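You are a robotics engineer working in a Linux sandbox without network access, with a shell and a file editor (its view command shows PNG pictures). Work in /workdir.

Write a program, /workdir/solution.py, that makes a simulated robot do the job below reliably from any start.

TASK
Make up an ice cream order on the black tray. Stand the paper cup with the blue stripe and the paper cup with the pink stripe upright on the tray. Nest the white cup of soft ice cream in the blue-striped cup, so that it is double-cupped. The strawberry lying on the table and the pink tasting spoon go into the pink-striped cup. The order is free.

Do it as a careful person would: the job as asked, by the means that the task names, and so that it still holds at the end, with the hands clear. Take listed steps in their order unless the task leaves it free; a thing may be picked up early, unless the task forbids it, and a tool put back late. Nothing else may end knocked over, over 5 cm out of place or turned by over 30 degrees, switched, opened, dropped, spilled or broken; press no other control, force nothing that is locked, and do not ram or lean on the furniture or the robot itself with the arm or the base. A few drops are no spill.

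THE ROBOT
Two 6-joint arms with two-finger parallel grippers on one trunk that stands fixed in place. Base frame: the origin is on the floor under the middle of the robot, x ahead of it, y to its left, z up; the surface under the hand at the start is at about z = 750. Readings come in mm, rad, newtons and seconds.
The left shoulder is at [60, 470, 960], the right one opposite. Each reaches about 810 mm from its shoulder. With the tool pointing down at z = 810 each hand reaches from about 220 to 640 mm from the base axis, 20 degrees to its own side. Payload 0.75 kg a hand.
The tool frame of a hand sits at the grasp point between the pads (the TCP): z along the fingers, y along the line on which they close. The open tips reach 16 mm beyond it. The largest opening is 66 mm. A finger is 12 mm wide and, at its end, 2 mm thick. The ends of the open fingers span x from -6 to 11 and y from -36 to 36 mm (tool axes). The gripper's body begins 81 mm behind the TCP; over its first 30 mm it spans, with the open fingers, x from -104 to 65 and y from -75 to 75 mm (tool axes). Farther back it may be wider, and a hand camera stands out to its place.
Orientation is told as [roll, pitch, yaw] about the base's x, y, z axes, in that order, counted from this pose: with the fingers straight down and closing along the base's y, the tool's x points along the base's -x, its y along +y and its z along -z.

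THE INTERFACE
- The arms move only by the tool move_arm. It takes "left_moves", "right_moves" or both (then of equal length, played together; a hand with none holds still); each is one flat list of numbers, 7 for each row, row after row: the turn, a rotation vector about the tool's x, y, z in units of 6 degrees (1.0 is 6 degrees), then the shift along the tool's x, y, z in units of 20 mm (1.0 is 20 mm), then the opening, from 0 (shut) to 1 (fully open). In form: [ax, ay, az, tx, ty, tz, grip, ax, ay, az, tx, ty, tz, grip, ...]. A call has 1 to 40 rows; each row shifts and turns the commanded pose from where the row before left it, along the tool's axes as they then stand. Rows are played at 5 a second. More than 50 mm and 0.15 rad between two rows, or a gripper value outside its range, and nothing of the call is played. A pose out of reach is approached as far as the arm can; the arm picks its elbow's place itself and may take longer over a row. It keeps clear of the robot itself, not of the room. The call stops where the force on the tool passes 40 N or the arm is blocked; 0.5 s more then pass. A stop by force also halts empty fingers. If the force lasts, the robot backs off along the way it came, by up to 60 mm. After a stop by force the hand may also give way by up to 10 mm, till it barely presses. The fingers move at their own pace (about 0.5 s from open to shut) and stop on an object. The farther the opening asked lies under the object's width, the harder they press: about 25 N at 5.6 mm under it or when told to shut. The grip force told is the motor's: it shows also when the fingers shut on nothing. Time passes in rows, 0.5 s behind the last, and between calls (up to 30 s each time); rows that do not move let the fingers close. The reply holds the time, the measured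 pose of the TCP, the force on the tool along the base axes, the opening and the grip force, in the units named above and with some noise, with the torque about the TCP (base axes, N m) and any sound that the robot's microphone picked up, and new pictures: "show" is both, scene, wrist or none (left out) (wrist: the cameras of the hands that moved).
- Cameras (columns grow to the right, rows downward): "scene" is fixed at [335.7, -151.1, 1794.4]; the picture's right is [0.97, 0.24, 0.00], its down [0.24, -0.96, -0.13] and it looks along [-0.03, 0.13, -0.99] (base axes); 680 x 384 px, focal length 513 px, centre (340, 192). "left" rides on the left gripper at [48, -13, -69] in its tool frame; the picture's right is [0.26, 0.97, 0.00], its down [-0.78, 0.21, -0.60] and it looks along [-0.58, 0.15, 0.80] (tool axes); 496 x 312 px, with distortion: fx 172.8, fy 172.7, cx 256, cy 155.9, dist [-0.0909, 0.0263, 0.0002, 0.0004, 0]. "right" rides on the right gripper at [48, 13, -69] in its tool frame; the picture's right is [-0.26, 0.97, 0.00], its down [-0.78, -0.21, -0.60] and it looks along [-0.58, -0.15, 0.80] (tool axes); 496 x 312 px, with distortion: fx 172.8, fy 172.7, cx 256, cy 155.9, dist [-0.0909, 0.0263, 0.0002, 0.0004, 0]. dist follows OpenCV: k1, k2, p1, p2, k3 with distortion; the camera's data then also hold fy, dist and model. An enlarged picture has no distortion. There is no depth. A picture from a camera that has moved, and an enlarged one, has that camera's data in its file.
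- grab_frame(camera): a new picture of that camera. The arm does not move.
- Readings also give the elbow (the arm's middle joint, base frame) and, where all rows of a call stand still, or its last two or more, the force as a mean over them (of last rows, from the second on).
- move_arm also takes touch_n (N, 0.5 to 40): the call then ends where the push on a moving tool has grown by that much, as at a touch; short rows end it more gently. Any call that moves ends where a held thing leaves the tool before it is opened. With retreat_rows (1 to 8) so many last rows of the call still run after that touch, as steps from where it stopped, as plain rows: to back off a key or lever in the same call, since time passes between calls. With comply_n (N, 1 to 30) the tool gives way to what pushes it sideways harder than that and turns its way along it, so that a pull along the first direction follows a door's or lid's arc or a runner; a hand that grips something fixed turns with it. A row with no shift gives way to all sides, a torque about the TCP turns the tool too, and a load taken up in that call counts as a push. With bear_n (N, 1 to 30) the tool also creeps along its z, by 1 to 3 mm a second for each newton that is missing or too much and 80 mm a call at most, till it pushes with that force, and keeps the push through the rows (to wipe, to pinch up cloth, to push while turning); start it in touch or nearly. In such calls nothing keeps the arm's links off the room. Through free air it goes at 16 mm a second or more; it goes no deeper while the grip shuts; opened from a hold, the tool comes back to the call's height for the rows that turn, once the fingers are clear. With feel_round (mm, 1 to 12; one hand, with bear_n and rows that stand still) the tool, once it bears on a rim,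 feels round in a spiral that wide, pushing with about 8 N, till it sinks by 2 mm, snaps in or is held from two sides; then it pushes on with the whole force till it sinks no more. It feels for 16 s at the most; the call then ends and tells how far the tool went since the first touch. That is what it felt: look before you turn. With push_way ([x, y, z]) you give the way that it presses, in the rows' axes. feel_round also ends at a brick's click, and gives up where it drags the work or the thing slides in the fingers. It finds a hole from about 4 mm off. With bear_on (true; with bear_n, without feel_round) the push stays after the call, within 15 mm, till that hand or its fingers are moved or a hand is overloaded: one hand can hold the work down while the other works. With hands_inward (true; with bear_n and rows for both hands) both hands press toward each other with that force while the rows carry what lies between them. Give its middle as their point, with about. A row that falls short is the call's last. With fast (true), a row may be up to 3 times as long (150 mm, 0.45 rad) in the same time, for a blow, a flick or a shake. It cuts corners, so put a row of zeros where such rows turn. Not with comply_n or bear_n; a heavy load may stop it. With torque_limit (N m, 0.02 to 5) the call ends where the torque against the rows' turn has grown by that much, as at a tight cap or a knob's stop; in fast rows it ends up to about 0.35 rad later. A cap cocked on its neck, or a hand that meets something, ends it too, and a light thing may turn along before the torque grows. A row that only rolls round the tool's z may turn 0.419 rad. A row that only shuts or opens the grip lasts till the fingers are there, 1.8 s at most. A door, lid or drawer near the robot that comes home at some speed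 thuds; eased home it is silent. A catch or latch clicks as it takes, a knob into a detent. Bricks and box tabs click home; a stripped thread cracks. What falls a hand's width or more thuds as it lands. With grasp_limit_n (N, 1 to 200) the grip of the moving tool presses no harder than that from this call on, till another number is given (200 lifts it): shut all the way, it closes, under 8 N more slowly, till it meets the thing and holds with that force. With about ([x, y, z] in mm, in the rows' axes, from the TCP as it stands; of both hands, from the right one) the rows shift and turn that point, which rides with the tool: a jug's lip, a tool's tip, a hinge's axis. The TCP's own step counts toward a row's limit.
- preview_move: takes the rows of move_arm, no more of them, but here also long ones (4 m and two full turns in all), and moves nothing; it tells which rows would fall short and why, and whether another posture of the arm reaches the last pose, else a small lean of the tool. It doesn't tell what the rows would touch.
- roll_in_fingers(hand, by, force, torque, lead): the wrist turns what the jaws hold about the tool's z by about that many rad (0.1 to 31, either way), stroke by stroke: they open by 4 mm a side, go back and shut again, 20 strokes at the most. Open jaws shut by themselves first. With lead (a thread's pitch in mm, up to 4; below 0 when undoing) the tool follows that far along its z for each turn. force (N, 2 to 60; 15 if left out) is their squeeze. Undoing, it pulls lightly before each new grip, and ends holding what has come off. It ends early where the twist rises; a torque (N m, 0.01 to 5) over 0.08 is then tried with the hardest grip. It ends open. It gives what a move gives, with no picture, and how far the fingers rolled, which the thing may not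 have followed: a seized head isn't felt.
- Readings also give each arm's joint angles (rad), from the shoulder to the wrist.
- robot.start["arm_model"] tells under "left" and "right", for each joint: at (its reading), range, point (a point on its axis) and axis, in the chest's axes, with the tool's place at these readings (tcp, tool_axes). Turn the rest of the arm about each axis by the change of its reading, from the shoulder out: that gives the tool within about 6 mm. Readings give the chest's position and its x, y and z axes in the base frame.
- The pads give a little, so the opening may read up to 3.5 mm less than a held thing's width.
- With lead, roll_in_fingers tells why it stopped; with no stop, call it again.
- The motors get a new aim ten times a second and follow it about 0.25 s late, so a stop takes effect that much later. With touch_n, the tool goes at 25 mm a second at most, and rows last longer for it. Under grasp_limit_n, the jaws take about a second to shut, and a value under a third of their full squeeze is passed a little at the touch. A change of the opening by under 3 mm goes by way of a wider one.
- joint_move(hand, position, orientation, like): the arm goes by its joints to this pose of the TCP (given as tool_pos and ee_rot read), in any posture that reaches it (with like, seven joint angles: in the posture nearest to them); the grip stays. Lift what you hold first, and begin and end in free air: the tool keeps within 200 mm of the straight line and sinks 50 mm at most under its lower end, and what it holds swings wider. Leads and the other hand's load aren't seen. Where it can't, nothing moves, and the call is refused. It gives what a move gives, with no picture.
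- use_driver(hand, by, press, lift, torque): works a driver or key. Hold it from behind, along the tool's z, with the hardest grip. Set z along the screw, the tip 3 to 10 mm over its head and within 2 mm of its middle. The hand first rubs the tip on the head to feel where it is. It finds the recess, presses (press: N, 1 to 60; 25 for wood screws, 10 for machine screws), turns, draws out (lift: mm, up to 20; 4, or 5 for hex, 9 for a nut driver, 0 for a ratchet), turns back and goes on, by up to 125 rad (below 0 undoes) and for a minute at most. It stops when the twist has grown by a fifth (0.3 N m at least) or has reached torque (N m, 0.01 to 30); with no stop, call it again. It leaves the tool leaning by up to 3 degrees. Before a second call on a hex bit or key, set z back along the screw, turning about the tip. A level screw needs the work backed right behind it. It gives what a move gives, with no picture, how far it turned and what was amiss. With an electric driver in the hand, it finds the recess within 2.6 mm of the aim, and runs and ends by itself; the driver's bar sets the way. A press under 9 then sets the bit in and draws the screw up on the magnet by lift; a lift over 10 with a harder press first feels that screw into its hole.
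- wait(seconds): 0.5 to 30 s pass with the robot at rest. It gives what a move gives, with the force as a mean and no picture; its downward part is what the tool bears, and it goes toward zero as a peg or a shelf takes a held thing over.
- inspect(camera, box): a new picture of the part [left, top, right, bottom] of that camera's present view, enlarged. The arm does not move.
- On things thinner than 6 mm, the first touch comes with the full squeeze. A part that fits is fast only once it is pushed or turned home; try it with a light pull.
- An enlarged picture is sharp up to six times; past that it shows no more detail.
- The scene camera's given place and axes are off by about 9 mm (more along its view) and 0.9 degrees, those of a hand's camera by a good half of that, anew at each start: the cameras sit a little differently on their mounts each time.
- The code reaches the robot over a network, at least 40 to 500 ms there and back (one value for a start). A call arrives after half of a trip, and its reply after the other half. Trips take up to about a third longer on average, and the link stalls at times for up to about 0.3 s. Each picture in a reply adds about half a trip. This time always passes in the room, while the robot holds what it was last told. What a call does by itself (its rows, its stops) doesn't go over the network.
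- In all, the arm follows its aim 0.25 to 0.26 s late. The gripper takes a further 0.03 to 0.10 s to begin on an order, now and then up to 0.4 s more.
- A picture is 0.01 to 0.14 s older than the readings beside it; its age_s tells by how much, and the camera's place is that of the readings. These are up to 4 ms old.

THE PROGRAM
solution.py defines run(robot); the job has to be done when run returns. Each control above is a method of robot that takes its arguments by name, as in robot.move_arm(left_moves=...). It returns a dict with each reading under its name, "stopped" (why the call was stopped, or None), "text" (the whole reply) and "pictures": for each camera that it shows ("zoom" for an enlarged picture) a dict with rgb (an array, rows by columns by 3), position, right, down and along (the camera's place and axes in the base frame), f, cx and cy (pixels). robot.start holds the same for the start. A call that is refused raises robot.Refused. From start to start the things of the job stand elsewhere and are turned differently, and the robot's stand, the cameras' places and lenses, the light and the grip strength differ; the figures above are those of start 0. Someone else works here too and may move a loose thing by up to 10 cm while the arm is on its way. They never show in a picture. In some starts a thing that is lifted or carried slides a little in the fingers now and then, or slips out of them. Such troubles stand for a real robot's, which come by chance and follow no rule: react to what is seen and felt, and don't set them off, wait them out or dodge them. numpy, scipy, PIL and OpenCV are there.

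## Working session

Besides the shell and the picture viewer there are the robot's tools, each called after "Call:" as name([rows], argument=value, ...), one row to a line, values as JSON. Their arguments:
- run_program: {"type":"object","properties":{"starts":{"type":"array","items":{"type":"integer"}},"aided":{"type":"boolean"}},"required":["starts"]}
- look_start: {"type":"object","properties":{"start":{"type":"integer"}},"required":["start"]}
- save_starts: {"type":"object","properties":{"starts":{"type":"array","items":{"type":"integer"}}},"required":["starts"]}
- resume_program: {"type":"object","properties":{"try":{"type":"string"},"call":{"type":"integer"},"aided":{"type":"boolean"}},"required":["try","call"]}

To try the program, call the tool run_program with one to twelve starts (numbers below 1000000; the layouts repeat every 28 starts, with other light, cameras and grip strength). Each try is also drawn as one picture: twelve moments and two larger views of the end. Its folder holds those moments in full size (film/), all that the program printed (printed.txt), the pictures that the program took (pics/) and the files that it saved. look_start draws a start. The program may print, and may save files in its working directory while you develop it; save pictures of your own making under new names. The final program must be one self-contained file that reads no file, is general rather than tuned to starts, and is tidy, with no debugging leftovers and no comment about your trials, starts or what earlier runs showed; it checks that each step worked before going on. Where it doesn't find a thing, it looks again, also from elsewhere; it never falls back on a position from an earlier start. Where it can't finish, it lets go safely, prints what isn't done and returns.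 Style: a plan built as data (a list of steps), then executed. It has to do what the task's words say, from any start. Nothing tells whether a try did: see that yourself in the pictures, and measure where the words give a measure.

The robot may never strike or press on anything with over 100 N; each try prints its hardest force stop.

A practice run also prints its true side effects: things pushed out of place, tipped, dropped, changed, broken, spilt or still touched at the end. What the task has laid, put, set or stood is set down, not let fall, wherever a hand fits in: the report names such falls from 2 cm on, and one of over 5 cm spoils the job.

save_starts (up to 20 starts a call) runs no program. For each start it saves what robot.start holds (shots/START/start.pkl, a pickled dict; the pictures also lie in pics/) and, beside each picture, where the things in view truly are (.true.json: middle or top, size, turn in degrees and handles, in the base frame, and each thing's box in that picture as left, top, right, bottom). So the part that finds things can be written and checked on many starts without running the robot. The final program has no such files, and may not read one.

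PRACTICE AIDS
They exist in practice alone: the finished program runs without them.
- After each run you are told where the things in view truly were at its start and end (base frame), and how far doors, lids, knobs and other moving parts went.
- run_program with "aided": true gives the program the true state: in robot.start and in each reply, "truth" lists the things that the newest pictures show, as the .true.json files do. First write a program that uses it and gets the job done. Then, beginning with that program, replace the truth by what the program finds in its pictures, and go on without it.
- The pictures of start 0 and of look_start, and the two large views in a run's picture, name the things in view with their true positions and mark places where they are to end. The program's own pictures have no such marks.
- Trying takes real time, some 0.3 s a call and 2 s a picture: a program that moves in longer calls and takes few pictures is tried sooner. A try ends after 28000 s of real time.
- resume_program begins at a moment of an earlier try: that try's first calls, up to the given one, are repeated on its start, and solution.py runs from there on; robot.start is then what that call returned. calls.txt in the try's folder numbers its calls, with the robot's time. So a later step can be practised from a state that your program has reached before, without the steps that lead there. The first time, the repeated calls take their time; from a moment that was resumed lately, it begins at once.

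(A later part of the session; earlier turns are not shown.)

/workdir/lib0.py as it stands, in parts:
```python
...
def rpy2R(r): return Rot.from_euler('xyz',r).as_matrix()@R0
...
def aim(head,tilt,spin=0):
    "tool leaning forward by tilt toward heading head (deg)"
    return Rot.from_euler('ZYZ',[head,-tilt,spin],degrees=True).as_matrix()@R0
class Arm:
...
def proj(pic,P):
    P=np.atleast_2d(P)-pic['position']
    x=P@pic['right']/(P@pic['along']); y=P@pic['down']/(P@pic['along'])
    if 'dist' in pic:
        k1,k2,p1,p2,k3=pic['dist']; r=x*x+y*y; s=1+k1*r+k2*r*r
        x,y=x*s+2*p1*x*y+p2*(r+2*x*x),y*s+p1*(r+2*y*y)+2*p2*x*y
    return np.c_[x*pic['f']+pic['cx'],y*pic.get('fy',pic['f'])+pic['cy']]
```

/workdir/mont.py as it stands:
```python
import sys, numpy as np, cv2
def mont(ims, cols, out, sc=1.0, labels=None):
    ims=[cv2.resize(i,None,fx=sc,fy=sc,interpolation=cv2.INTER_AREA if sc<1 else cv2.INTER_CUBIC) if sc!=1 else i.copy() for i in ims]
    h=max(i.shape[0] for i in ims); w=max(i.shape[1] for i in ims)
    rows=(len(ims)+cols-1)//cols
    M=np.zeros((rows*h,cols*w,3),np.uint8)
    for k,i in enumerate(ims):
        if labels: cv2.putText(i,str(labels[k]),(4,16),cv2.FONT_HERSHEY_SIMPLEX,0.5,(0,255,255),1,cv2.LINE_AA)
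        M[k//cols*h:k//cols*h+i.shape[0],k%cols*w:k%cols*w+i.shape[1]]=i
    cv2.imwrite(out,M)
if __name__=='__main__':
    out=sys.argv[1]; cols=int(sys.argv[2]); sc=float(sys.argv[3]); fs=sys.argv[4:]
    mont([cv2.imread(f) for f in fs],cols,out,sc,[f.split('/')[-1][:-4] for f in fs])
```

```bash
cd /workdir; cat runs/003_start0/printed.txt | cut -c1-330 | head -70; cat runs/003_start0/calls.txt | cut -c1-150; ls runs/003_start0 runs/003_start0/*/; python3 mont.py w/a.png 3 1 runs/003_start0/pics/*zoom.png
```

```text
dict_keys(['stopped', 'text', 'clock', 'left_tool_pos', 'left_ee_rot', 'left_contact_force', 'left_ft_torque', 'left_opening', 'left_gripper_force', 'left_joint angles', 'left_elbow', 'right_tool_pos', 'right_ee_rot', 'right_contact_force', 'right_ft_torque', 'right_opening', 'right_gripper_force', 'right_joint angles', 'right_e
every row is in reach
left t 2.4 cmd [ 300.  350. 1050.] err [ 0.8 -1.1 -1.6] rot err [-0.    0.29  0.11] F [11.8, -6.3, 3.9] open 66.2 0.1 q [0.464, -0.291, 0.0, 1.916, 0.003, 1.52, 0.466] None
clock: 2.4
left_tool_pos: [300.8, 348.9, 1048.4]
left_ee_rot: [0.0, 0.005, 0.002]
left_contact_force: [11.8, -6.3, 3.9]
left_ft_torque: [-0.09, -0.35, 0.03]
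left_opening: 66.2
left_gripper_force: 0.1
left_joint angles: [0.464, -0.291, 0.0, 1.916, 0.003, 1.52, 0.466]
left_elbow: [35.7, 483.1, 1264.8]
right_tool_pos: [274.3, -94.0, 1083.9]
right_ee_rot: [-0.012, 0.007, 0.0]
right_contact_force: [2.5, 5.3, 4.4]
right_ft_torque: [-0.18, 0.11, 0.0]
right_opening: 65.9
right_gripper_force: 0.1
right_joint angles: [1.052, 0.281, 0.0, 1.117, 0.0, 1.758, 1.052]
right_elbow: [131.6, -348.6, 1233.2]
left joints allow a turn about the tool's z of: [3.491, -2.618]
chest position: [-0.0, 0.0, 960.0]
chest axes: [[1.0, 0.0, 0.0], [0.0, 1.0, 0.0], [0.0, 0.0, 1.0]]
dict_keys(['stopped', 'text', 'clock', 'left_tool_pos', 'left_ee_rot', 'left_contact_force', 'left_ft_torque', 'left_opening', 'left_gripper_force', 'left_joint angles', 'left_elbow', 'right_tool_pos', 'right_ee_rot', 'right_contact_force', 'right_ft_torque', 'right_opening', 'right_gripper_force', 'right_joint angles', 'right_e
right t 5.4 cmd [ 250. -420. 1050.] err [ 2.3  0.2 -1. ] rot err [ 0.52  0.29 -0.  ] F [9.0, 3.1, 5.0] open 65.9 0.1 q [0.246, -0.531, 0.0, 2.101, 0.01, 1.574, 0.244] None
left t 6.3 cmd [ 300.  350. 1050.] err [-0.1 -0.2 -1.8] rot err [-0.    0.4   0.17] F [9.6, -5.5, 2.3] open 66.2 0.1 q [0.461, -0.293, 0.0, 1.92, 0.003, 1.522, 0.464] None
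left t 7.8 cmd [ 300.  350. 1050.] err [-0.3 -0.1 -1.9] rot err [-0.    0.4   0.17] F [9.4, -4.8, 2.2] open 66.2 0.2 q [0.461, -0.295, 0.0, 1.922, 0.003, 1.522, 0.464] None
taken
zoom [np.float64(295.7235310822994), np.float64(192.7420571011167), np.float64(375.7235310822994), np.float64(272.7420571011167)] {'position': array([ 335.7, -151.1, 1794.4]), 'right': array([0.97, 0.24, 0.  ]), 'down': array([ 0.24, -0.96, -0.13]), 'along': array([-0.03,  0.13, -0.99]), 'f': 2463.2, 'cx': 364.0, 'cy': -0.0, 'ag
zoom [np.float64(260.8890450069534), np.float64(260.51655973373124), np.float64(340.8890450069534), np.float64(340.51655973373124)] {'position': array([ 335.7, -151.1, 1794.4]), 'right': array([0.97, 0.24, 0.  ]), 'down': array([ 0.24, -0.96, -0.13]), 'along': array([-0.03,  0.13, -0.99]), 'f': 2463.2, 'cx': 532.0, 'cy': -326.4,
zoom [np.float64(303.23522209788337), np.float64(55.61672027730242), np.float64(383.23522209788337), np.float64(135.61672027730242)] {'position': array([ 335.7, -151.1, 1794.4]), 'right': array([0.97, 0.24, 0.  ]), 'down': array([ 0.24, -0.96, -0.13]), 'along': array([-0.03,  0.13, -0.99]), 'f': 2463.2, 'cx': 325.6, 'cy': 657.6,
zoom [np.float64(405.1781820958188), np.float64(89.13074042111325), np.float64(485.1781820958188), np.float64(169.13074042111325)] {'position': array([ 335.7, -151.1, 1794.4]), 'right': array([0.97, 0.24, 0.  ]), 'down': array([ 0.24, -0.96, -0.13]), 'along': array([-0.03,  0.13, -0.99]), 'f': 2463.2, 'cx': -164.0, 'cy': 494.4, 
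zoom [np.float64(316.81063756989613), np.float64(125.45148800636079), np.float64(396.81063756989613), np.float64(205.4514880063608)] {'position': array([ 335.7, -151.1, 1794.4]), 'right': array([0.97, 0.24, 0.  ]), 'down': array([ 0.24, -0.96, -0.13]), 'along': array([-0.03,  0.13, -0.99]), 'f': 2463.2, 'cx': 263.2, 'cy': 321.6,
right t 12.3 cmd [ 250. -420.  950.] err [0.7 1.  2.6] rot err [ 0.54 -0.71  0.3 ] F [-1.1, -0.7, 7.6] open 65.9 0.1 q [-0.262, -0.653, 0.0, 2.601, 0.583, 1.114, -1.559] None
right t 13.8 cmd [ 240. -340.  880.] err [1.7 2.5 5.6] rot err [ 0.5  -0.82  0.44] F [0.4, -3.2, 6.0] open 65.9 0.1 q [0.009, -0.398, 0.0, 2.868, 1.262, 0.761, -2.18] None
zoom [130, 0, 380, 200] {'position': array([ 197.8, -408.8,  899.1]), 'right': array([-0.82,  0.54,  0.18]), 'down': array([0.22, 0.02, 0.97]), 'along': array([ 0.52,  0.84, -0.14]), 'f': 249.5, 'cx': 249.8, 'cy': 244.6, 'age_s': 0.051, 'rgb': (312, 496, 3)}
zoom [0, 0, 496, 312] {'position': array([ 197.7, -408.7,  898.9]), 'right': array([-0.82,  0.54,  0.18]), 'down': array([0.22, 0.02, 0.97]), 'along': array([ 0.52,  0.84, -0.14]), 'f': 161.2, 'cx': 255.1, 'cy': 155.7, 'age_s': 0.033, 'rgb': (312, 496, 3)}
right t 16.0 cmd [ 240. -340. 1000.] err [-1.5  0.3 -3.3] rot err [ 0.89  0.53 -0.03] F [3.5, 3.1, -8.2] open 65.9 0.1 q [-0.014, -0.763, 0.0, 2.609, 0.834, 1.114, -1.494] None
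right t 19.0 cmd [400. -60. 950.] err [ 0.  -0.7  3.6] rot err [ 0.57 -0.   -0.33] F [-13.5, -17.9, -5.2] open 65.9 0.0 q [0.874, 0.656, 0.0, 0.941, 0.005, 1.538, -0.693] None
left t 22.8 cmd [400. 120. 950.] err [-3.4  1.2  4.3] rot err [-0.02 -0.37  0.03] F [-12.6, 5.4, 1.1] open 66.2 0.1 q [0.527, 0.246, 0.0, 1.862, 1.079, 0.845, -1.73] None
zoom [100, 0, 400, 220] {'position': array([384.4, 204. , 960.8]), 'right': array([ 0.97,  0.16, -0.19]), 'down': array([ 0.2 , -0.04,  0.98]), 'along': array([ 0.15, -0.99, -0.07]), 'f': 226.0, 'cx': 256.6, 'cy': 221.4, 'age_s': 0.037, 'rgb': (312, 496, 3)}
right t 26.8 cmd [400. -60. 950.] err [0.6 0.4 3.6] rot err [ 0.29 -0.23  0.4 ] F [5.8, 6.1, 5.2] open 65.9 0.0 q [0.878, 0.667, 0.0, 0.923, 0.002, 1.548, 0.871] None
zoom [100, 0, 400, 220] {'position': array([385. , 203.4, 961.2]), 'right': array([ 0.97,  0.16, -0.19]), 'down': array([ 0.2 , -0.04,  0.98]), 'along': array([ 0.15, -0.99, -0.07]), 'f': 226.0, 'cx': 256.6, 'cy': 221.4, 'age_s': 0.032, 'rgb': (312, 496, 3)}
right t 28.8 cmd [400. -60. 950.] err [ 0.2 -0.1  3.7] rot err [0.11 0.   0.  ] F [-14.5, -16.7, -5.2] open 32.9 0.0 q [0.878, 0.668, 0.0, 0.92, 0.002, 1.553, 0.876] None
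right t 30.6 cmd [400. -60. 950.] err [0.4 0.4 2.1] rot err [ 0.29 -0.11  0.  ] F [5.2, 7.9, 4.5] open 0.0 20.0 q [0.878, 0.667, 0.0, 0.927, 0.003, 1.543, 0.876] None
zoom [100, 0, 400, 220] {'position': array([385.4, 203.2, 961.3]), 'right': array([ 0.97,  0.16, -0.19]), 'down': array([ 0.2 , -0.04,  0.98]), 'along': array([ 0.15, -0.99, -0.07]), 'f': 226.0, 'cx': 256.6, 'cy': 221.4, 'age_s': 0.027, 'rgb': (312, 496, 3)}
1 0.1 s preview_move
2 2.4 s move_arm
3 5.4 s move_arm
4 6.3 s move_arm
5 7.8 s move_arm
6 8.0 s grab_frame
7 8.3 s inspect
8 8.6 s inspect
9 8.9 s inspect
10 9.2 s inspect
11 9.5 s inspect
12 12.3 s move_arm
13 13.8 s move_arm
14 14.1 s inspect
15 14.4 s inspect
16 16.0 s move_arm
17 19.0 s move_arm
18 22.8 s move_arm
19 23.2 s inspect
20 26.8 s move_arm
21 27.0 s inspect
22 28.8 s move_arm
23 30.6 s move_arm
24 30.9 s inspect
runs/003_start0:
calls.txt
film
film.png
pics
printed.txt
solution.py

runs/003_start0/film/:
00_0s.png
01_6s.png
02_6s.png
03_8s.png
04_8s.png
05_14s.png
06_14s.png
07_23s.png
08_23s.png
09_29s.png
10_29s.png
11_31s.png

runs/003_start0/pics/:
000_left.json
000_left.png
000_right.json
000_right.png
000_scene.json
000_scene.png
007_scene.json
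007_scene.png
008_zoom.json
008_zoom.png
009_zoom.json
009_zoom.png
010_zoom.json
010_zoom.png
011_zoom.json
011_zoom.png
012_zoom.json
012_zoom.png
014_right.json
014_right.png
016_zoom.json
016_zoom.png
017_zoom.json
017_zoom.png
019_right.json
019_right.png
020_left.json
020_left.png
020_scene.json
020_scene.png
021_zoom.json
021_zoom.png
022_right.json
022_right.png
023_zoom.json
023_zoom.png
024_right.json
024_right.png
026_right.json
026_right.png
027_zoom.json
027_zoom.png
```

View /workdir/runs/003_start0/film.png

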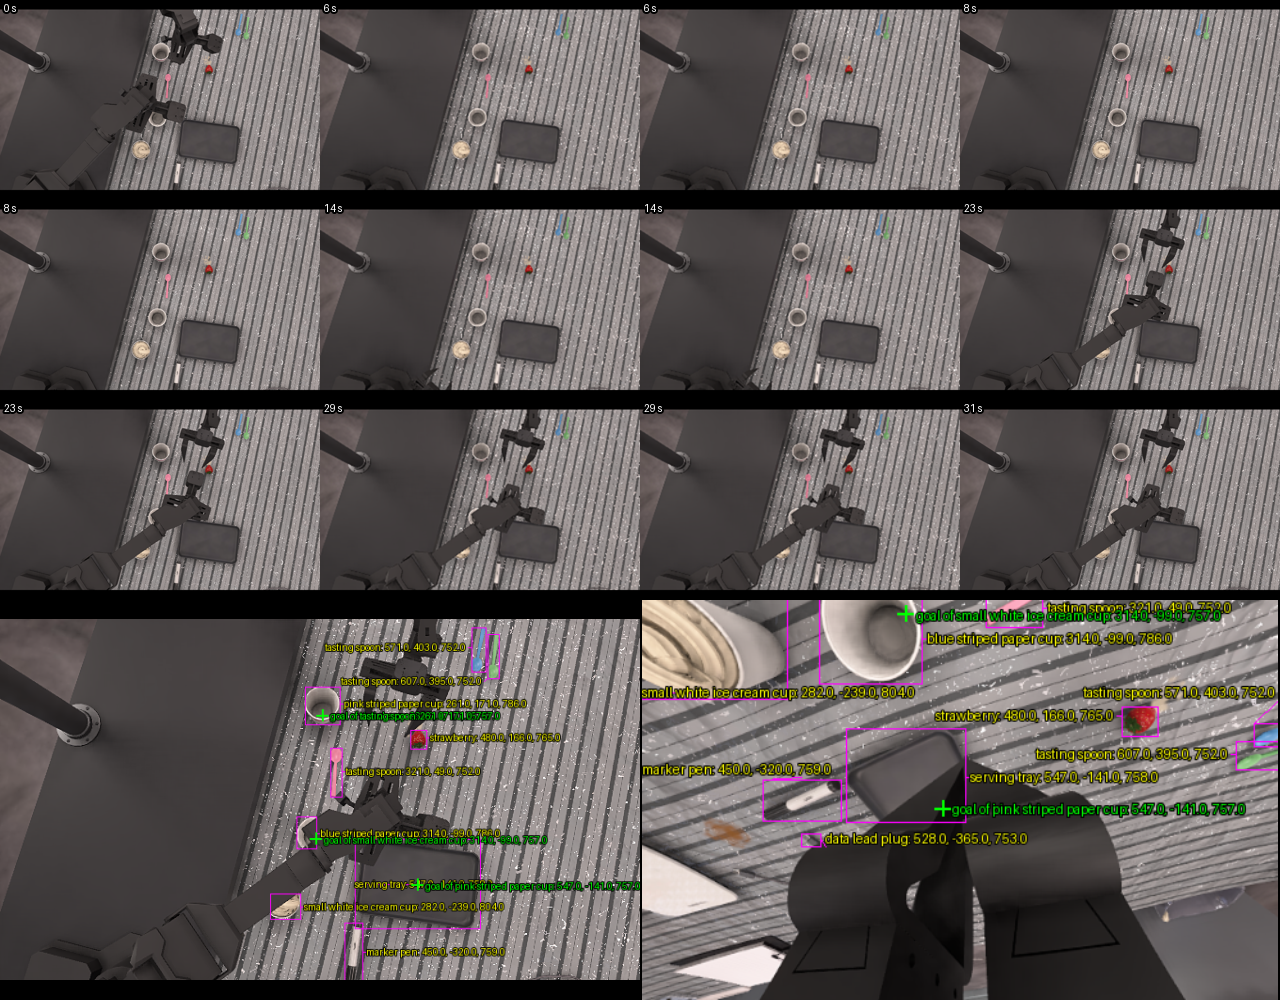

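View /workdir/w/a.png

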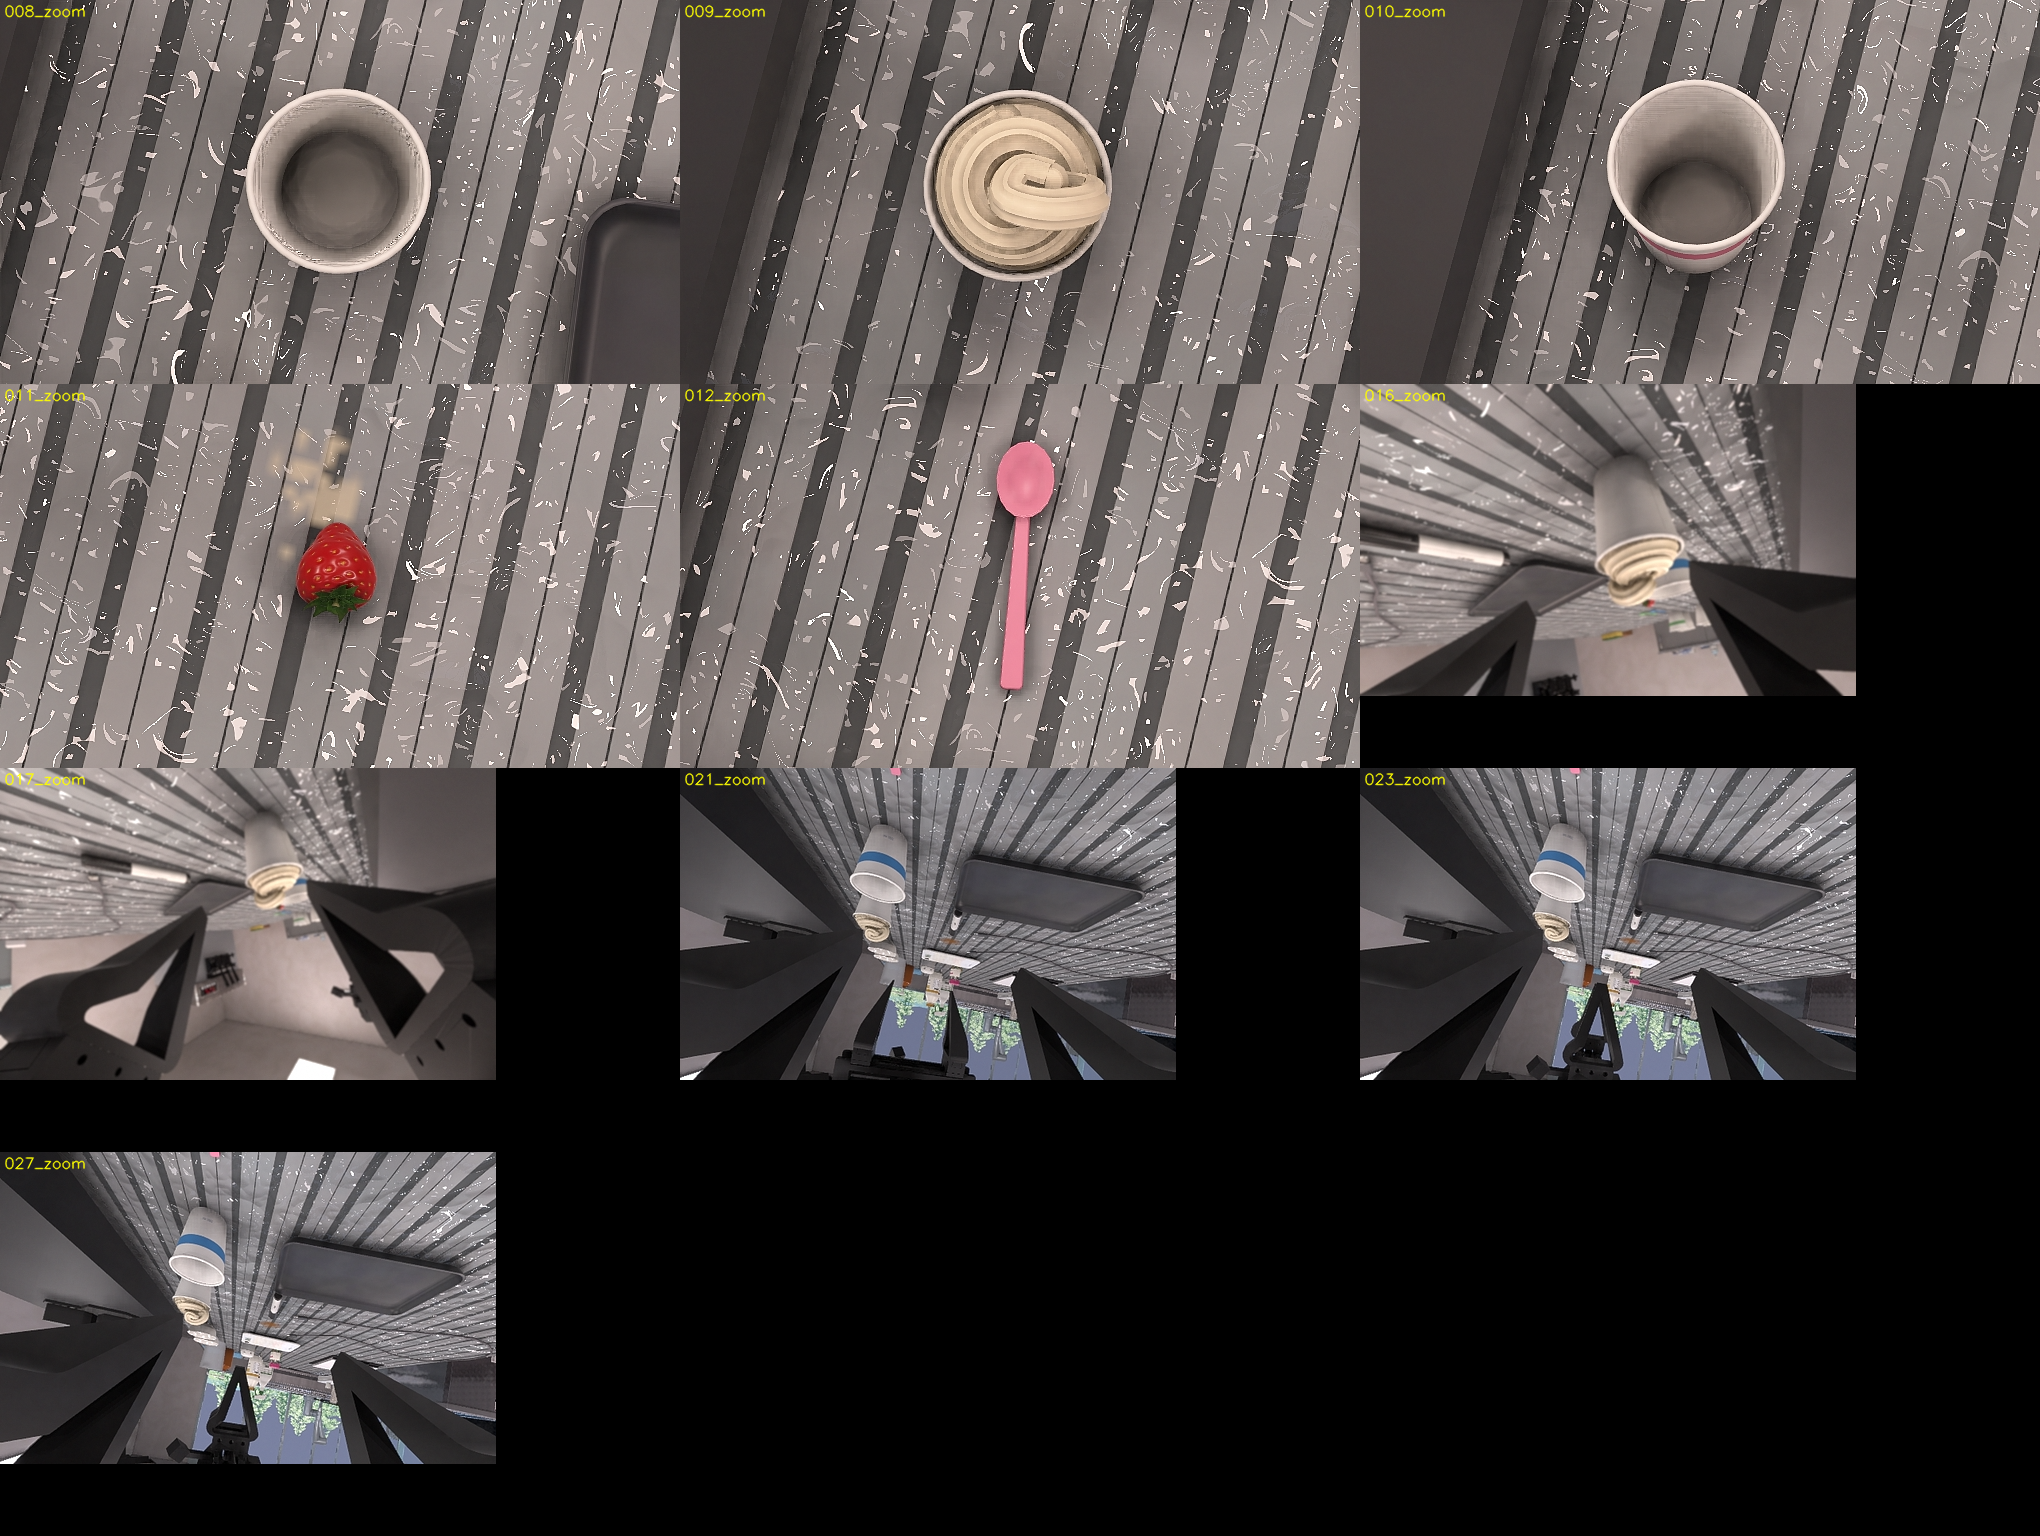

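```bash
cd /workdir; python3 -c "
from mont import *
import pickle,json
r=range(0,10)
mont([cv2.imread(f'shots/{i}/pics/000_{c}.png') for i in r for c in ('left','right')],4,f'w/a.png',1,[f'{i}{c}' for i in r for c in 'LR'])
import numpy as np
np.set_printoptions(precision=3,suppress=True,linewidth=200)
from lib0 import *
for i in range(28):
    s=pickle.load(open(f'shots/{i}/start.pkl','rb'))
    o=[]
    for c in ('left','right'):
        p=s['pictures'][c]; R=rpy2R(s[c+'_ee_rot'])
        o.append(f\"{(R.T@(p['position']-s[c+'_tool_pos'])).round(1)} {(R.T@p['along']).round(2)} f{p['f']} {p['cx']} {p['cy']} {p['dist'][:2]} {p['rgb'].shape[:2]} o{s[c+'_opening']}\")
    z={t['foot_top_z'][0] for t in json.load(open(f'shots/{i}/pics/000_scene.true.json'))['things'] if 'cup' in t['name']}
    print(i,*o,z)
for i in (1,2,5): 
  for t in json.load(open(f'shots/{i}/pics/000_scene.true.json'))['things']: print(i,t['name'],t.get('centre'),t.get('size'))
"
```

```text
0 [ 47.9 -13.4 -68.4] [-0.58  0.15  0.8 ] f172.8 256.0 155.9 [-0.09  0.03] (312, 496) o66.2 [ 47.7  11.7 -69.9] [-0.58 -0.15  0.8 ] f172.8 256.0 155.9 [-0.09  0.03] (312, 496) o65.9 {750.0}
1 [ 48.5 -12.8 -68.2] [-0.58  0.15  0.8 ] f172.8 256.0 155.9 [-0.09  0.03] (312, 496) o65.8 [ 48.3  12.3 -69.9] [-0.58 -0.15  0.8 ] f172.8 256.0 155.9 [-0.09  0.03] (312, 496) o65.8 {750.0}
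2 [ 48.1 -12.1 -68.6] [-0.58  0.15  0.8 ] f172.8 256.0 155.9 [-0.09  0.03] (312, 496) o65.8 [ 48.3  13.4 -69.9] [-0.58 -0.15  0.8 ] f172.8 256.0 155.9 [-0.09  0.03] (312, 496) o66.3 {750.0}
3 [ 48.3 -12.3 -68.6] [-0.58  0.15  0.8 ] f172.8 256.0 155.9 [-0.09  0.03] (312, 496) o66.0 [ 49.5  13.3 -69.1] [-0.58 -0.15  0.8 ] f172.8 256.0 155.9 [-0.09  0.03] (312, 496) o66.0 {750.0}
4 [ 48.8 -12.6 -68.4] [-0.58  0.15  0.8 ] f172.8 256.0 155.9 [-0.09  0.03] (312, 496) o65.7 [ 49.   12.9 -69.7] [-0.58 -0.15  0.8 ] f172.8 256.0 155.9 [-0.09  0.03] (312, 496) o65.8 {750.0}
5 [ 48.6 -12.9 -68.3] [-0.58  0.15  0.8 ] f172.8 256.0 155.9 [-0.09  0.03] (312, 496) o65.9 [ 48.4  12.1 -70.1] [-0.58 -0.15  0.8 ] f172.8 256.0 155.9 [-0.09  0.03] (312, 496) o66.1 {750.0}
6 [ 46.8 -12.8 -68.3] [-0.58  0.15  0.8 ] f172.8 256.0 155.9 [-0.09  0.03] (312, 496) o66.2 [ 47.   13.  -69.6] [-0.58 -0.16  0.8 ] f172.8 256.0 155.9 [-0.09  0.03] (312, 496) o66.0 {750.0}
7 [ 48.  -12.  -68.5] [-0.58  0.15  0.8 ] f172.8 256.0 155.9 [-0.09  0.03] (312, 496) o65.9 [ 48.   13.5 -70.1] [-0.58 -0.15  0.8 ] f172.8 256.0 155.9 [-0.09  0.03] (312, 496) o65.9 {750.0}
8 [ 47.6 -11.7 -68. ] [-0.58  0.15  0.8 ] f172.8 256.0 155.9 [-0.09  0.03] (312, 496) o66.3 [ 47.7  13.9 -70.1] [-0.58 -0.15  0.8 ] f172.8 256.0 155.9 [-0.09  0.03] (312, 496) o66.0 {750.0}
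9 [ 47.6 -13.5 -68. ] [-0.58  0.15  0.8 ] f172.8 256.0 155.9 [-0.09  0.03] (312, 496) o66.1 [ 47.3  11.9 -69.8] [-0.58 -0.15  0.8 ] f172.8 256.0 155.9 [-0.09  0.03] (312, 496) o65.9 {750.0}
10 [ 47.1 -12.7 -68.3] [-0.58  0.15  0.8 ] f172.8 256.0 155.9 [-0.09  0.03] (312, 496) o66.0 [ 47.   12.  -69.7] [-0.58 -0.15  0.8 ] f172.8 256.0 155.9 [-0.09  0.03] (312, 496) o65.8 {750.0}
11 [ 47.2 -12.8 -68.7] [-0.58  0.15  0.8 ] f172.8 256.0 155.9 [-0.09  0.03] (312, 496) o66.0 [ 47.   12.6 -70.3] [-0.58 -0.15  0.8 ] f172.8 256.0 155.9 [-0.09  0.03] (312, 496) o66.0 {750.0}
12 [ 47.  -12.6 -68.1] [-0.58  0.15  0.8 ] f172.8 256.0 155.9 [-0.09  0.03] (312, 496) o66.2 [ 46.8  12.7 -69.9] [-0.58 -0.15  0.8 ] f172.8 256.0 155.9 [-0.09  0.03] (312, 496) o66.4 {750.0}
13 [ 48.2 -13.5 -68.4] [-0.58  0.15  0.8 ] f172.8 256.0 155.9 [-0.09  0.03] (312, 496) o65.9 [ 48.   11.5 -70. ] [-0.58 -0.15  0.8 ] f172.8 256.0 155.9 [-0.09  0.03] (312, 496) o65.9 {750.0}
14 [ 46.9 -12.5 -68.7] [-0.58  0.15  0.8 ] f172.8 256.0 155.9 [-0.09  0.03] (312, 496) o65.9 [ 46.9  13.1 -69.9] [-0.58 -0.15  0.8 ] f172.8 256.0 155.9 [-0.09  0.03] (312, 496) o66.2 {750.0}
15 [ 47.2 -12.4 -68.2] [-0.58  0.15  0.8 ] f172.8 256.0 155.9 [-0.09  0.03] (312, 496) o65.9 [ 46.8  13.3 -70.1] [-0.58 -0.15  0.8 ] f172.8 256.0 155.9 [-0.09  0.03] (312, 496) o66.1 {750.0}
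16 [ 45.6 -12.2 -66.2] [-0.58  0.15  0.8 ] f172.8 256.0 155.9 [-0.09  0.03] (312, 496) o66.2 [ 45.9  12.9 -67.9] [-0.58 -0.15  0.8 ] f172.8 256.0 155.9 [-0.09  0.03] (312, 496) o66.0 {750.0}
17 [ 45.9 -11.7 -66.3] [-0.58  0.15  0.8 ] f172.8 256.0 155.9 [-0.09  0.03] (312, 496) o65.6 [ 47.1  13.6 -70. ] [-0.58 -0.15  0.8 ] f172.8 256.0 155.9 [-0.09  0.03] (312, 496) o65.9 {750.0}
18 [ 47.6 -11.7 -68.2] [-0.58  0.15  0.8 ] f172.8 256.0 155.9 [-0.09  0.03] (312, 496) o65.9 [ 47.8  13.9 -70. ] [-0.58 -0.15  0.8 ] f172.8 256.0 155.9 [-0.09  0.03] (312, 496) o66.0 {750.0}
19 [ 47.1 -12.2 -68.2] [-0.58  0.15  0.8 ] f172.8 256.0 155.9 [-0.09  0.03] (312, 496) o66.2 [ 47.4  13.4 -69.8] [-0.58 -0.15  0.8 ] f172.8 256.0 155.9 [-0.09  0.03] (312, 496) o66.0 {750.0}
20 [ 47.1 -13.  -68.6] [-0.58  0.15  0.8 ] f172.8 256.0 155.9 [-0.09  0.03] (312, 496) o66.2 [ 46.8  12.2 -69.9] [-0.58 -0.15  0.8 ] f172.8 256.0 155.9 [-0.09  0.03] (312, 496) o66.1 {750.0}
21 [ 48.1 -13.  -68.5] [-0.58  0.15  0.8 ] f172.8 256.0 155.9 [-0.09  0.03] (312, 496) o66.1 [ 48.6  12.1 -69.9] [-0.58 -0.15  0.8 ] f172.8 256.0 155.9 [-0.09  0.03] (312, 496) o66.0 {750.0}
22 [ 47.4 -13.4 -68. ] [-0.58  0.15  0.8 ] f172.8 256.0 155.9 [-0.09  0.03] (312, 496) o66.1 [ 47.1  11.7 -70. ] [-0.58 -0.15  0.8 ] f172.8 256.0 155.9 [-0.09  0.03] (312, 496) o65.9 {750.0}
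23 [ 45.3 -12.2 -65.9] [-0.58  0.15  0.8 ] f172.8 256.0 155.9 [-0.09  0.03] (312, 496) o66.1 [ 46.8  12.9 -69.7] [-0.58 -0.15  0.8 ] f172.8 256.0 155.9 [-0.09  0.03] (312, 496) o65.9 {750.0}
24 [ 47.9 -13.4 -68. ] [-0.58  0.15  0.8 ] f172.8 256.0 155.9 [-0.09  0.03] (312, 496) o66.0 [ 47.8  11.2 -69.8] [-0.58 -0.15  0.8 ] f172.8 256.0 155.9 [-0.09  0.03] (312, 496) o65.9 {750.0}
25 [ 48.3 -12.8 -68.4] [-0.58  0.15  0.8 ] f172.8 256.0 155.9 [-0.09  0.03] (312, 496) o66.0 [ 48.7  12.4 -70.2] [-0.58 -0.15  0.8 ] f172.8 256.0 155.9 [-0.09  0.03] (312, 496) o66.3 {750.0}
26 [ 48.3 -12.2 -68.5] [-0.58  0.15  0.8 ] f172.8 256.0 155.9 [-0.09  0.03] (312, 496) o66.0 [ 48.4  13.5 -69.8] [-0.58 -0.15  0.8 ] f172.8 256.0 155.9 [-0.09  0.03] (312, 496) o65.9 {750.0}
27 [ 47.7 -11.8 -68.2] [-0.58  0.15  0.8 ] f172.8 256.0 155.9 [-0.09  0.03] (312, 496) o66.1 [ 47.9  14.2 -70. ] [-0.58 -0.15  0.8 ] f172.8 256.0 155.9 [-0.09  0.03] (312, 496) o66.2 {750.0}
1 blue striped paper cup [300.0, -61.0, 786.0] [69.0, 67.0, 71.0]
1 serving tray [594.0, -58.0, 758.0] [160.0, 250.0, 16.0]
1 small white ice cream cup [351.0, -241.0, 804.0] [69.0, 69.0, 108.0]
1 pink striped paper cup [416.0, 267.0, 786.0] [69.0, 67.0, 71.0]
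1 strawberry [684.0, 205.0, 765.0] [39.0, 34.0, 29.0]
1 tasting spoon [411.0, 159.0, 752.0] [108.0, 25.0, 5.0]
1 marker pen [500.0, -270.0, 759.0] [135.0, 20.0, 18.0]
1 data lead plug [578.0, -315.0, 753.0] [36.0, 14.0, 7.0]
2 blue striped paper cup [277.0, 23.0, 786.0] [69.0, 67.0, 71.0]
2 serving tray [544.0, 45.0, 758.0] [160.0, 250.0, 16.0]
2 small white ice cream cup [373.0, -123.0, 804.0] [69.0, 69.0, 108.0]
2 pink striped paper cup [477.0, 257.0, 786.0] [69.0, 67.0, 71.0]
2 strawberry [676.0, 197.0, 765.0] [39.0, 34.0, 29.0]
2 tasting spoon [278.0, 189.0, 752.0] [108.0, 25.0, 5.0]
2 marker pen [500.0, -170.0, 759.0] [135.0, 20.0, 18.0]
5 blue striped paper cup [290.0, -112.0, 786.0] [69.0, 67.0, 71.0]
5 serving tray [497.0, -92.0, 758.0] [160.0, 250.0, 16.0]
5 small white ice cream cup [351.0, -297.0, 804.0] [69.0, 69.0, 108.0]
5 pink striped paper cup [420.0, 245.0, 786.0] [69.0, 67.0, 71.0]
5 strawberry [509.0, 219.0, 765.0] [39.0, 34.0, 29.0]
5 tasting spoon [321.0, 75.0, 752.0] [108.0, 25.0, 5.0]
5 tasting spoon [571.0, 403.0, 752.0] [108.0, 25.0, 5.0]
5 tasting spoon [607.0, 395.0, 752.0] [108.0, 25.0, 5.0]
5 marker pen [450.0, -320.0, 759.0] [135.0, 20.0, 18.0]
5 paper cup [455.0, 540.0, 786.0] [69.0, 67.0, 71.0]
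```

View /workdir/w/a.png

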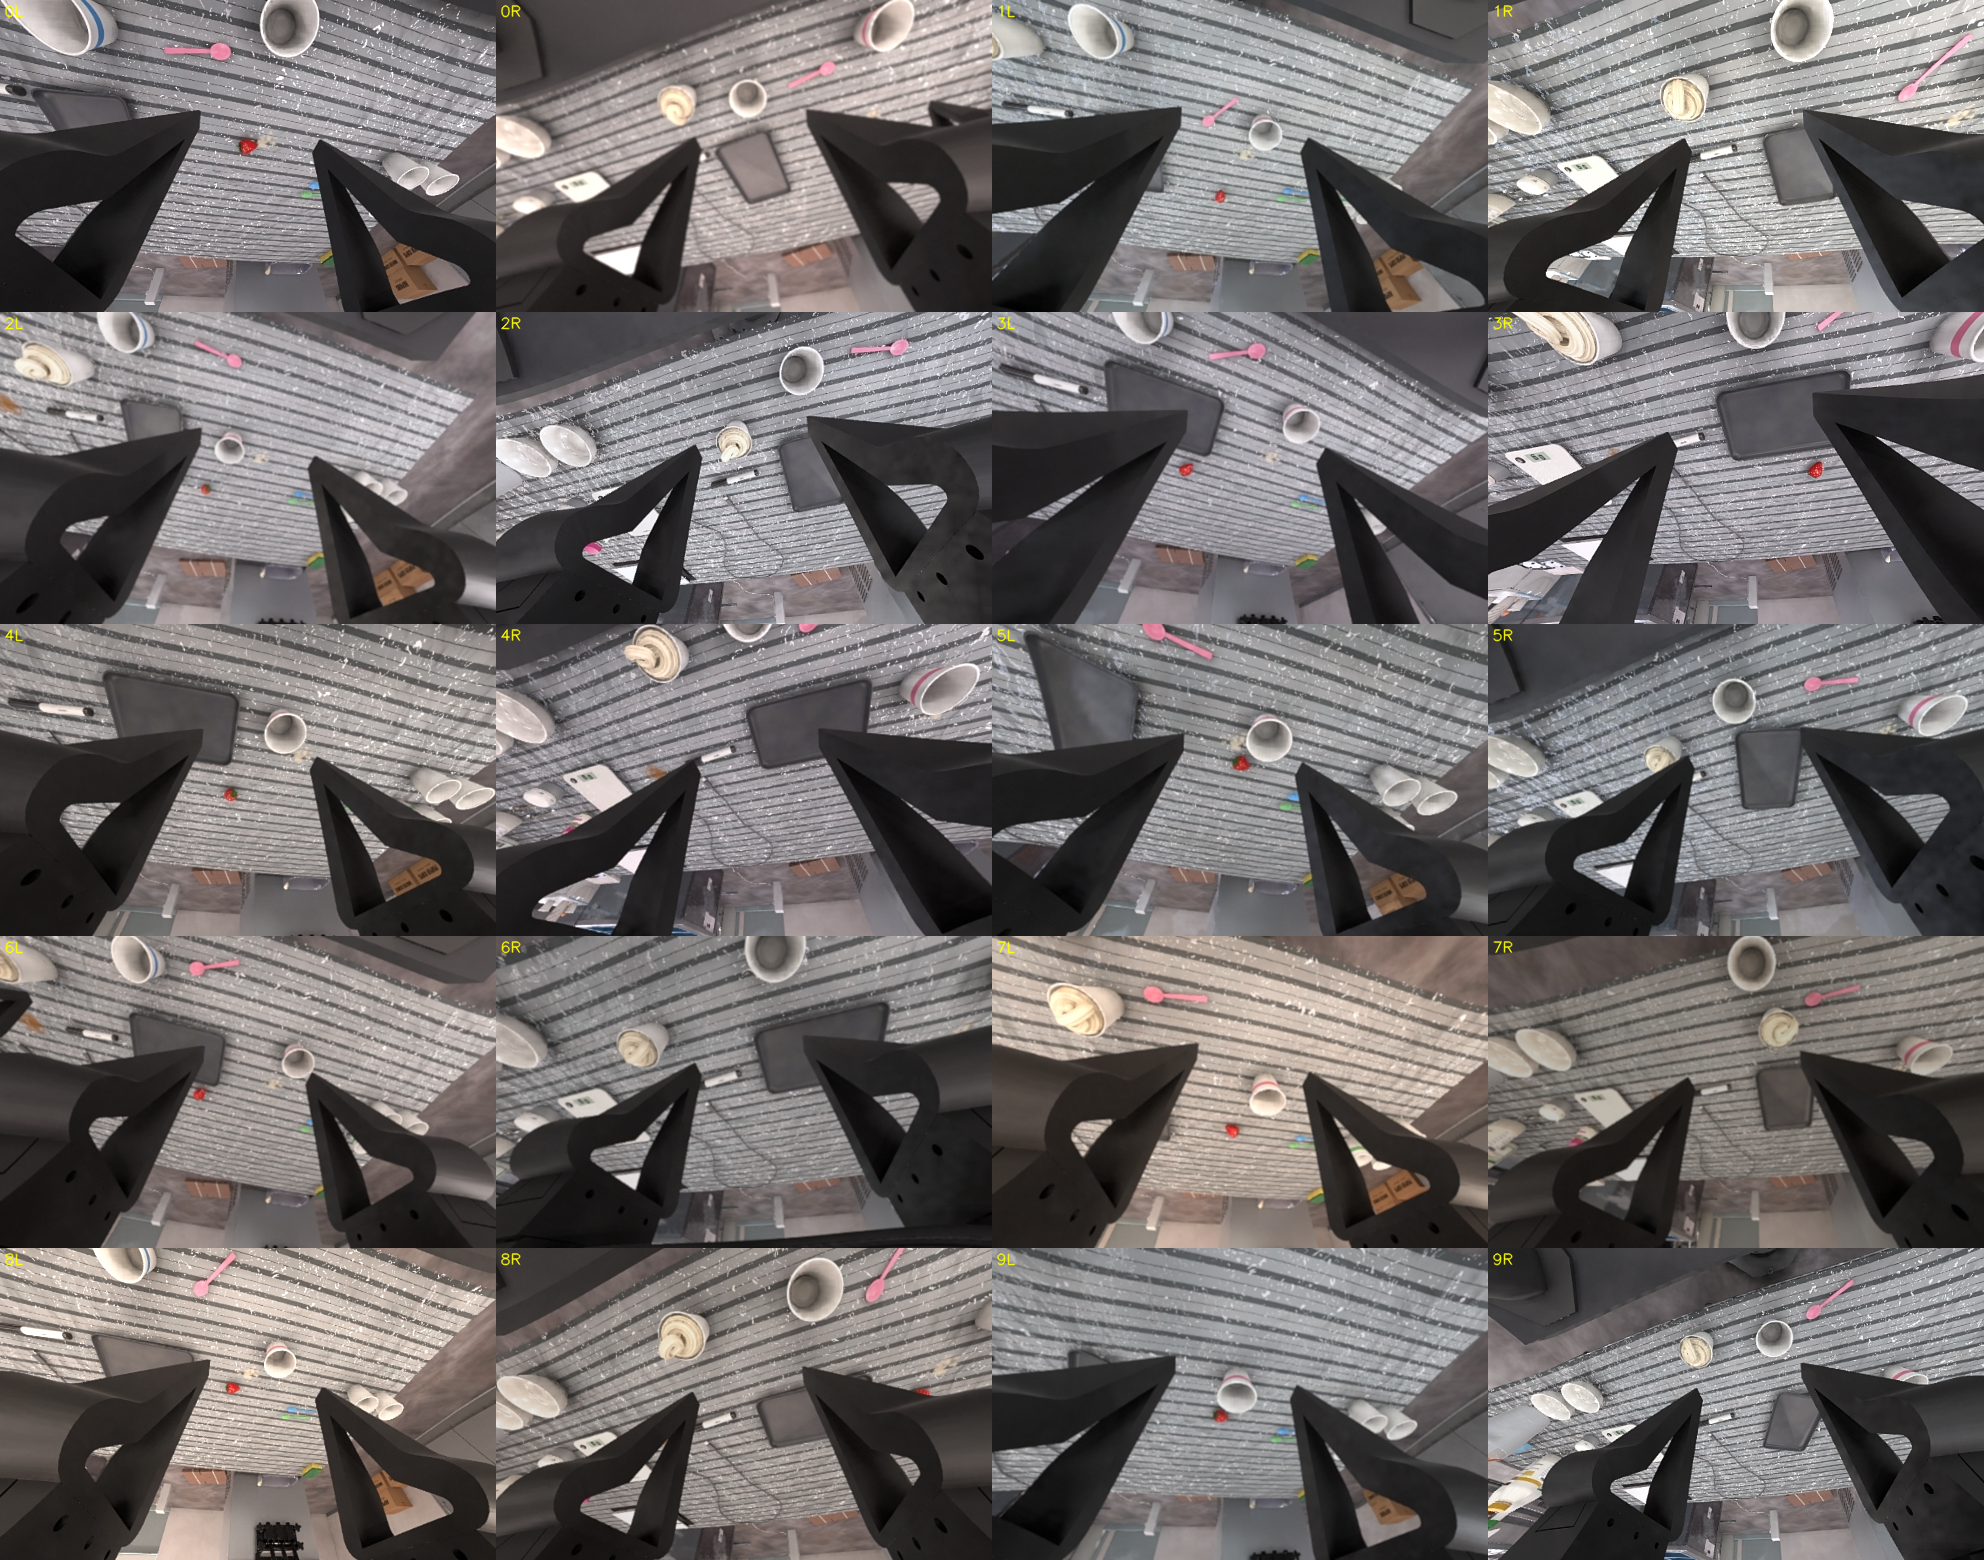

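```bash
cd /workdir; cat >> lib0.py <<'E'
class Logged:
    def __init__(s,r):
        s._r=r; s.start=r.start; s.Refused=r.Refused; s.log=[('start',{},r.start)]
    def __getattr__(s,n):
        f=getattr(s._r,n)
        def g(**k):
            rep=f(**k); s.log.append((n,k,rep)); return rep
        return g
    def save(s): pickle.dump(s.log,open('log.pkl','wb'))
def truth(rep,name,near=None):
    c=[t for t in rep['truth'] if t['name']==name] if isinstance(rep['truth'],list) else [t for t in rep['truth']['things'] if t['name']==name]
    if name=='tasting spoon': c.sort(key=lambda t:t['centre'][0])
    return np.array(c[0]['centre']),c[0]['yaw']
E
cat > ex2.py <<'E'
def run(robot):
    robot=Logged(robot)
    try: go(robot)
    finally: robot.save()
def go(robot):
    L=Arm(robot,'left');Rr=Arm(robot,'right')
    L.go([300,520,1050],aim(0,0))
    Rr.go([300,-520,1050],aim(0,0))
    s=robot.grab_frame(camera='scene')
    pic=s['pictures']['scene']
    T={n:truth(s,n)[0] for n in ['blue striped paper cup','pink striped paper cup','serving tray','small white ice cream cup','strawberry','tasting spoon']}
    b,p,t,w,st,sp=T.values()
    def zoom(P,mm):
        u,v=proj(pic,P)[0]; d=(P-pic['position'])@pic['along']; k=mm*pic['f']/d
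        k=min(k,1); u=np.clip(u,340*k,680-340*k); v=np.clip(v,192*k,384-192*k)
        robot.inspect(camera='scene',box=[int(u-340*k),int(v-192*k),int(u+340*k),int(v+192*k)])
    for P in (b,p,t,w,st,sp): zoom(P,0.9)
    for P in (w,st): zoom(P,0.5)
    def up(P,z): return [P[0],P[1],z]
    L.go(up(p,1000),aim(-30,0))
    L.go(up(p,900),show='wrist')
    L.go(up(p,850),show='wrist')
    L.go(up(p,950))
    L.go(up(st,880),aim(-30,30),show='wrist')
    L.go(up(st,810),show='wrist')
    L.go(g=0.5,hold=3,show='wrist')
    L.go(g=0.0,hold=3,show='wrist')
    L.go(up(st,950),g=1)
    L.go(up(sp,950),aim(-90,0))
    L.go(up(sp,880),show='wrist')
    L.go(up(sp,950),aim(60,20),show='wrist')
    L.go(up(t,920)+np.array([-40,40,0]),aim(-50,50),show='wrist')
    L.go([450,100,1000],aim(-40,90))
    zoom(L.p-50*L.R[:,2],0.5)
    L.go([450,100,1000],aim(-40,90)@Rot.from_euler('z',90,degrees=True).as_matrix())
    zoom(L.p-50*L.R[:,2],0.5)
    L.go([400,300,1050],aim(-20,0))
    L.go([300,520,1050],aim(0,0))
    Rr.go(up(b,1000),aim(40,0))
    Rr.go(up(b,900),show='wrist')
    Rr.go(up(b,850),show='wrist')
    Rr.go(up(b,950))
    Rr.go(up(t,880),aim(40,30),show='wrist')
    Rr.go(up(t,810),show='wrist')
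    Rr.go(up(t,950))
    Rr.go(up(w,1000)+np.array([0,-70,0]),aim(90,45))
    Rr.go(up(w,880)+np.array([0,-70,0]),show='wrist')
    Rr.go(up(w,810)+np.array([0,-70,0]),show='wrist')
    Rr.go(g=0.5,hold=3,show='wrist')
    Rr.go(g=0.0,hold=3,show='wrist')
E
cat lib0.py ex2.py > solution.py
```

```text
(no output)
```

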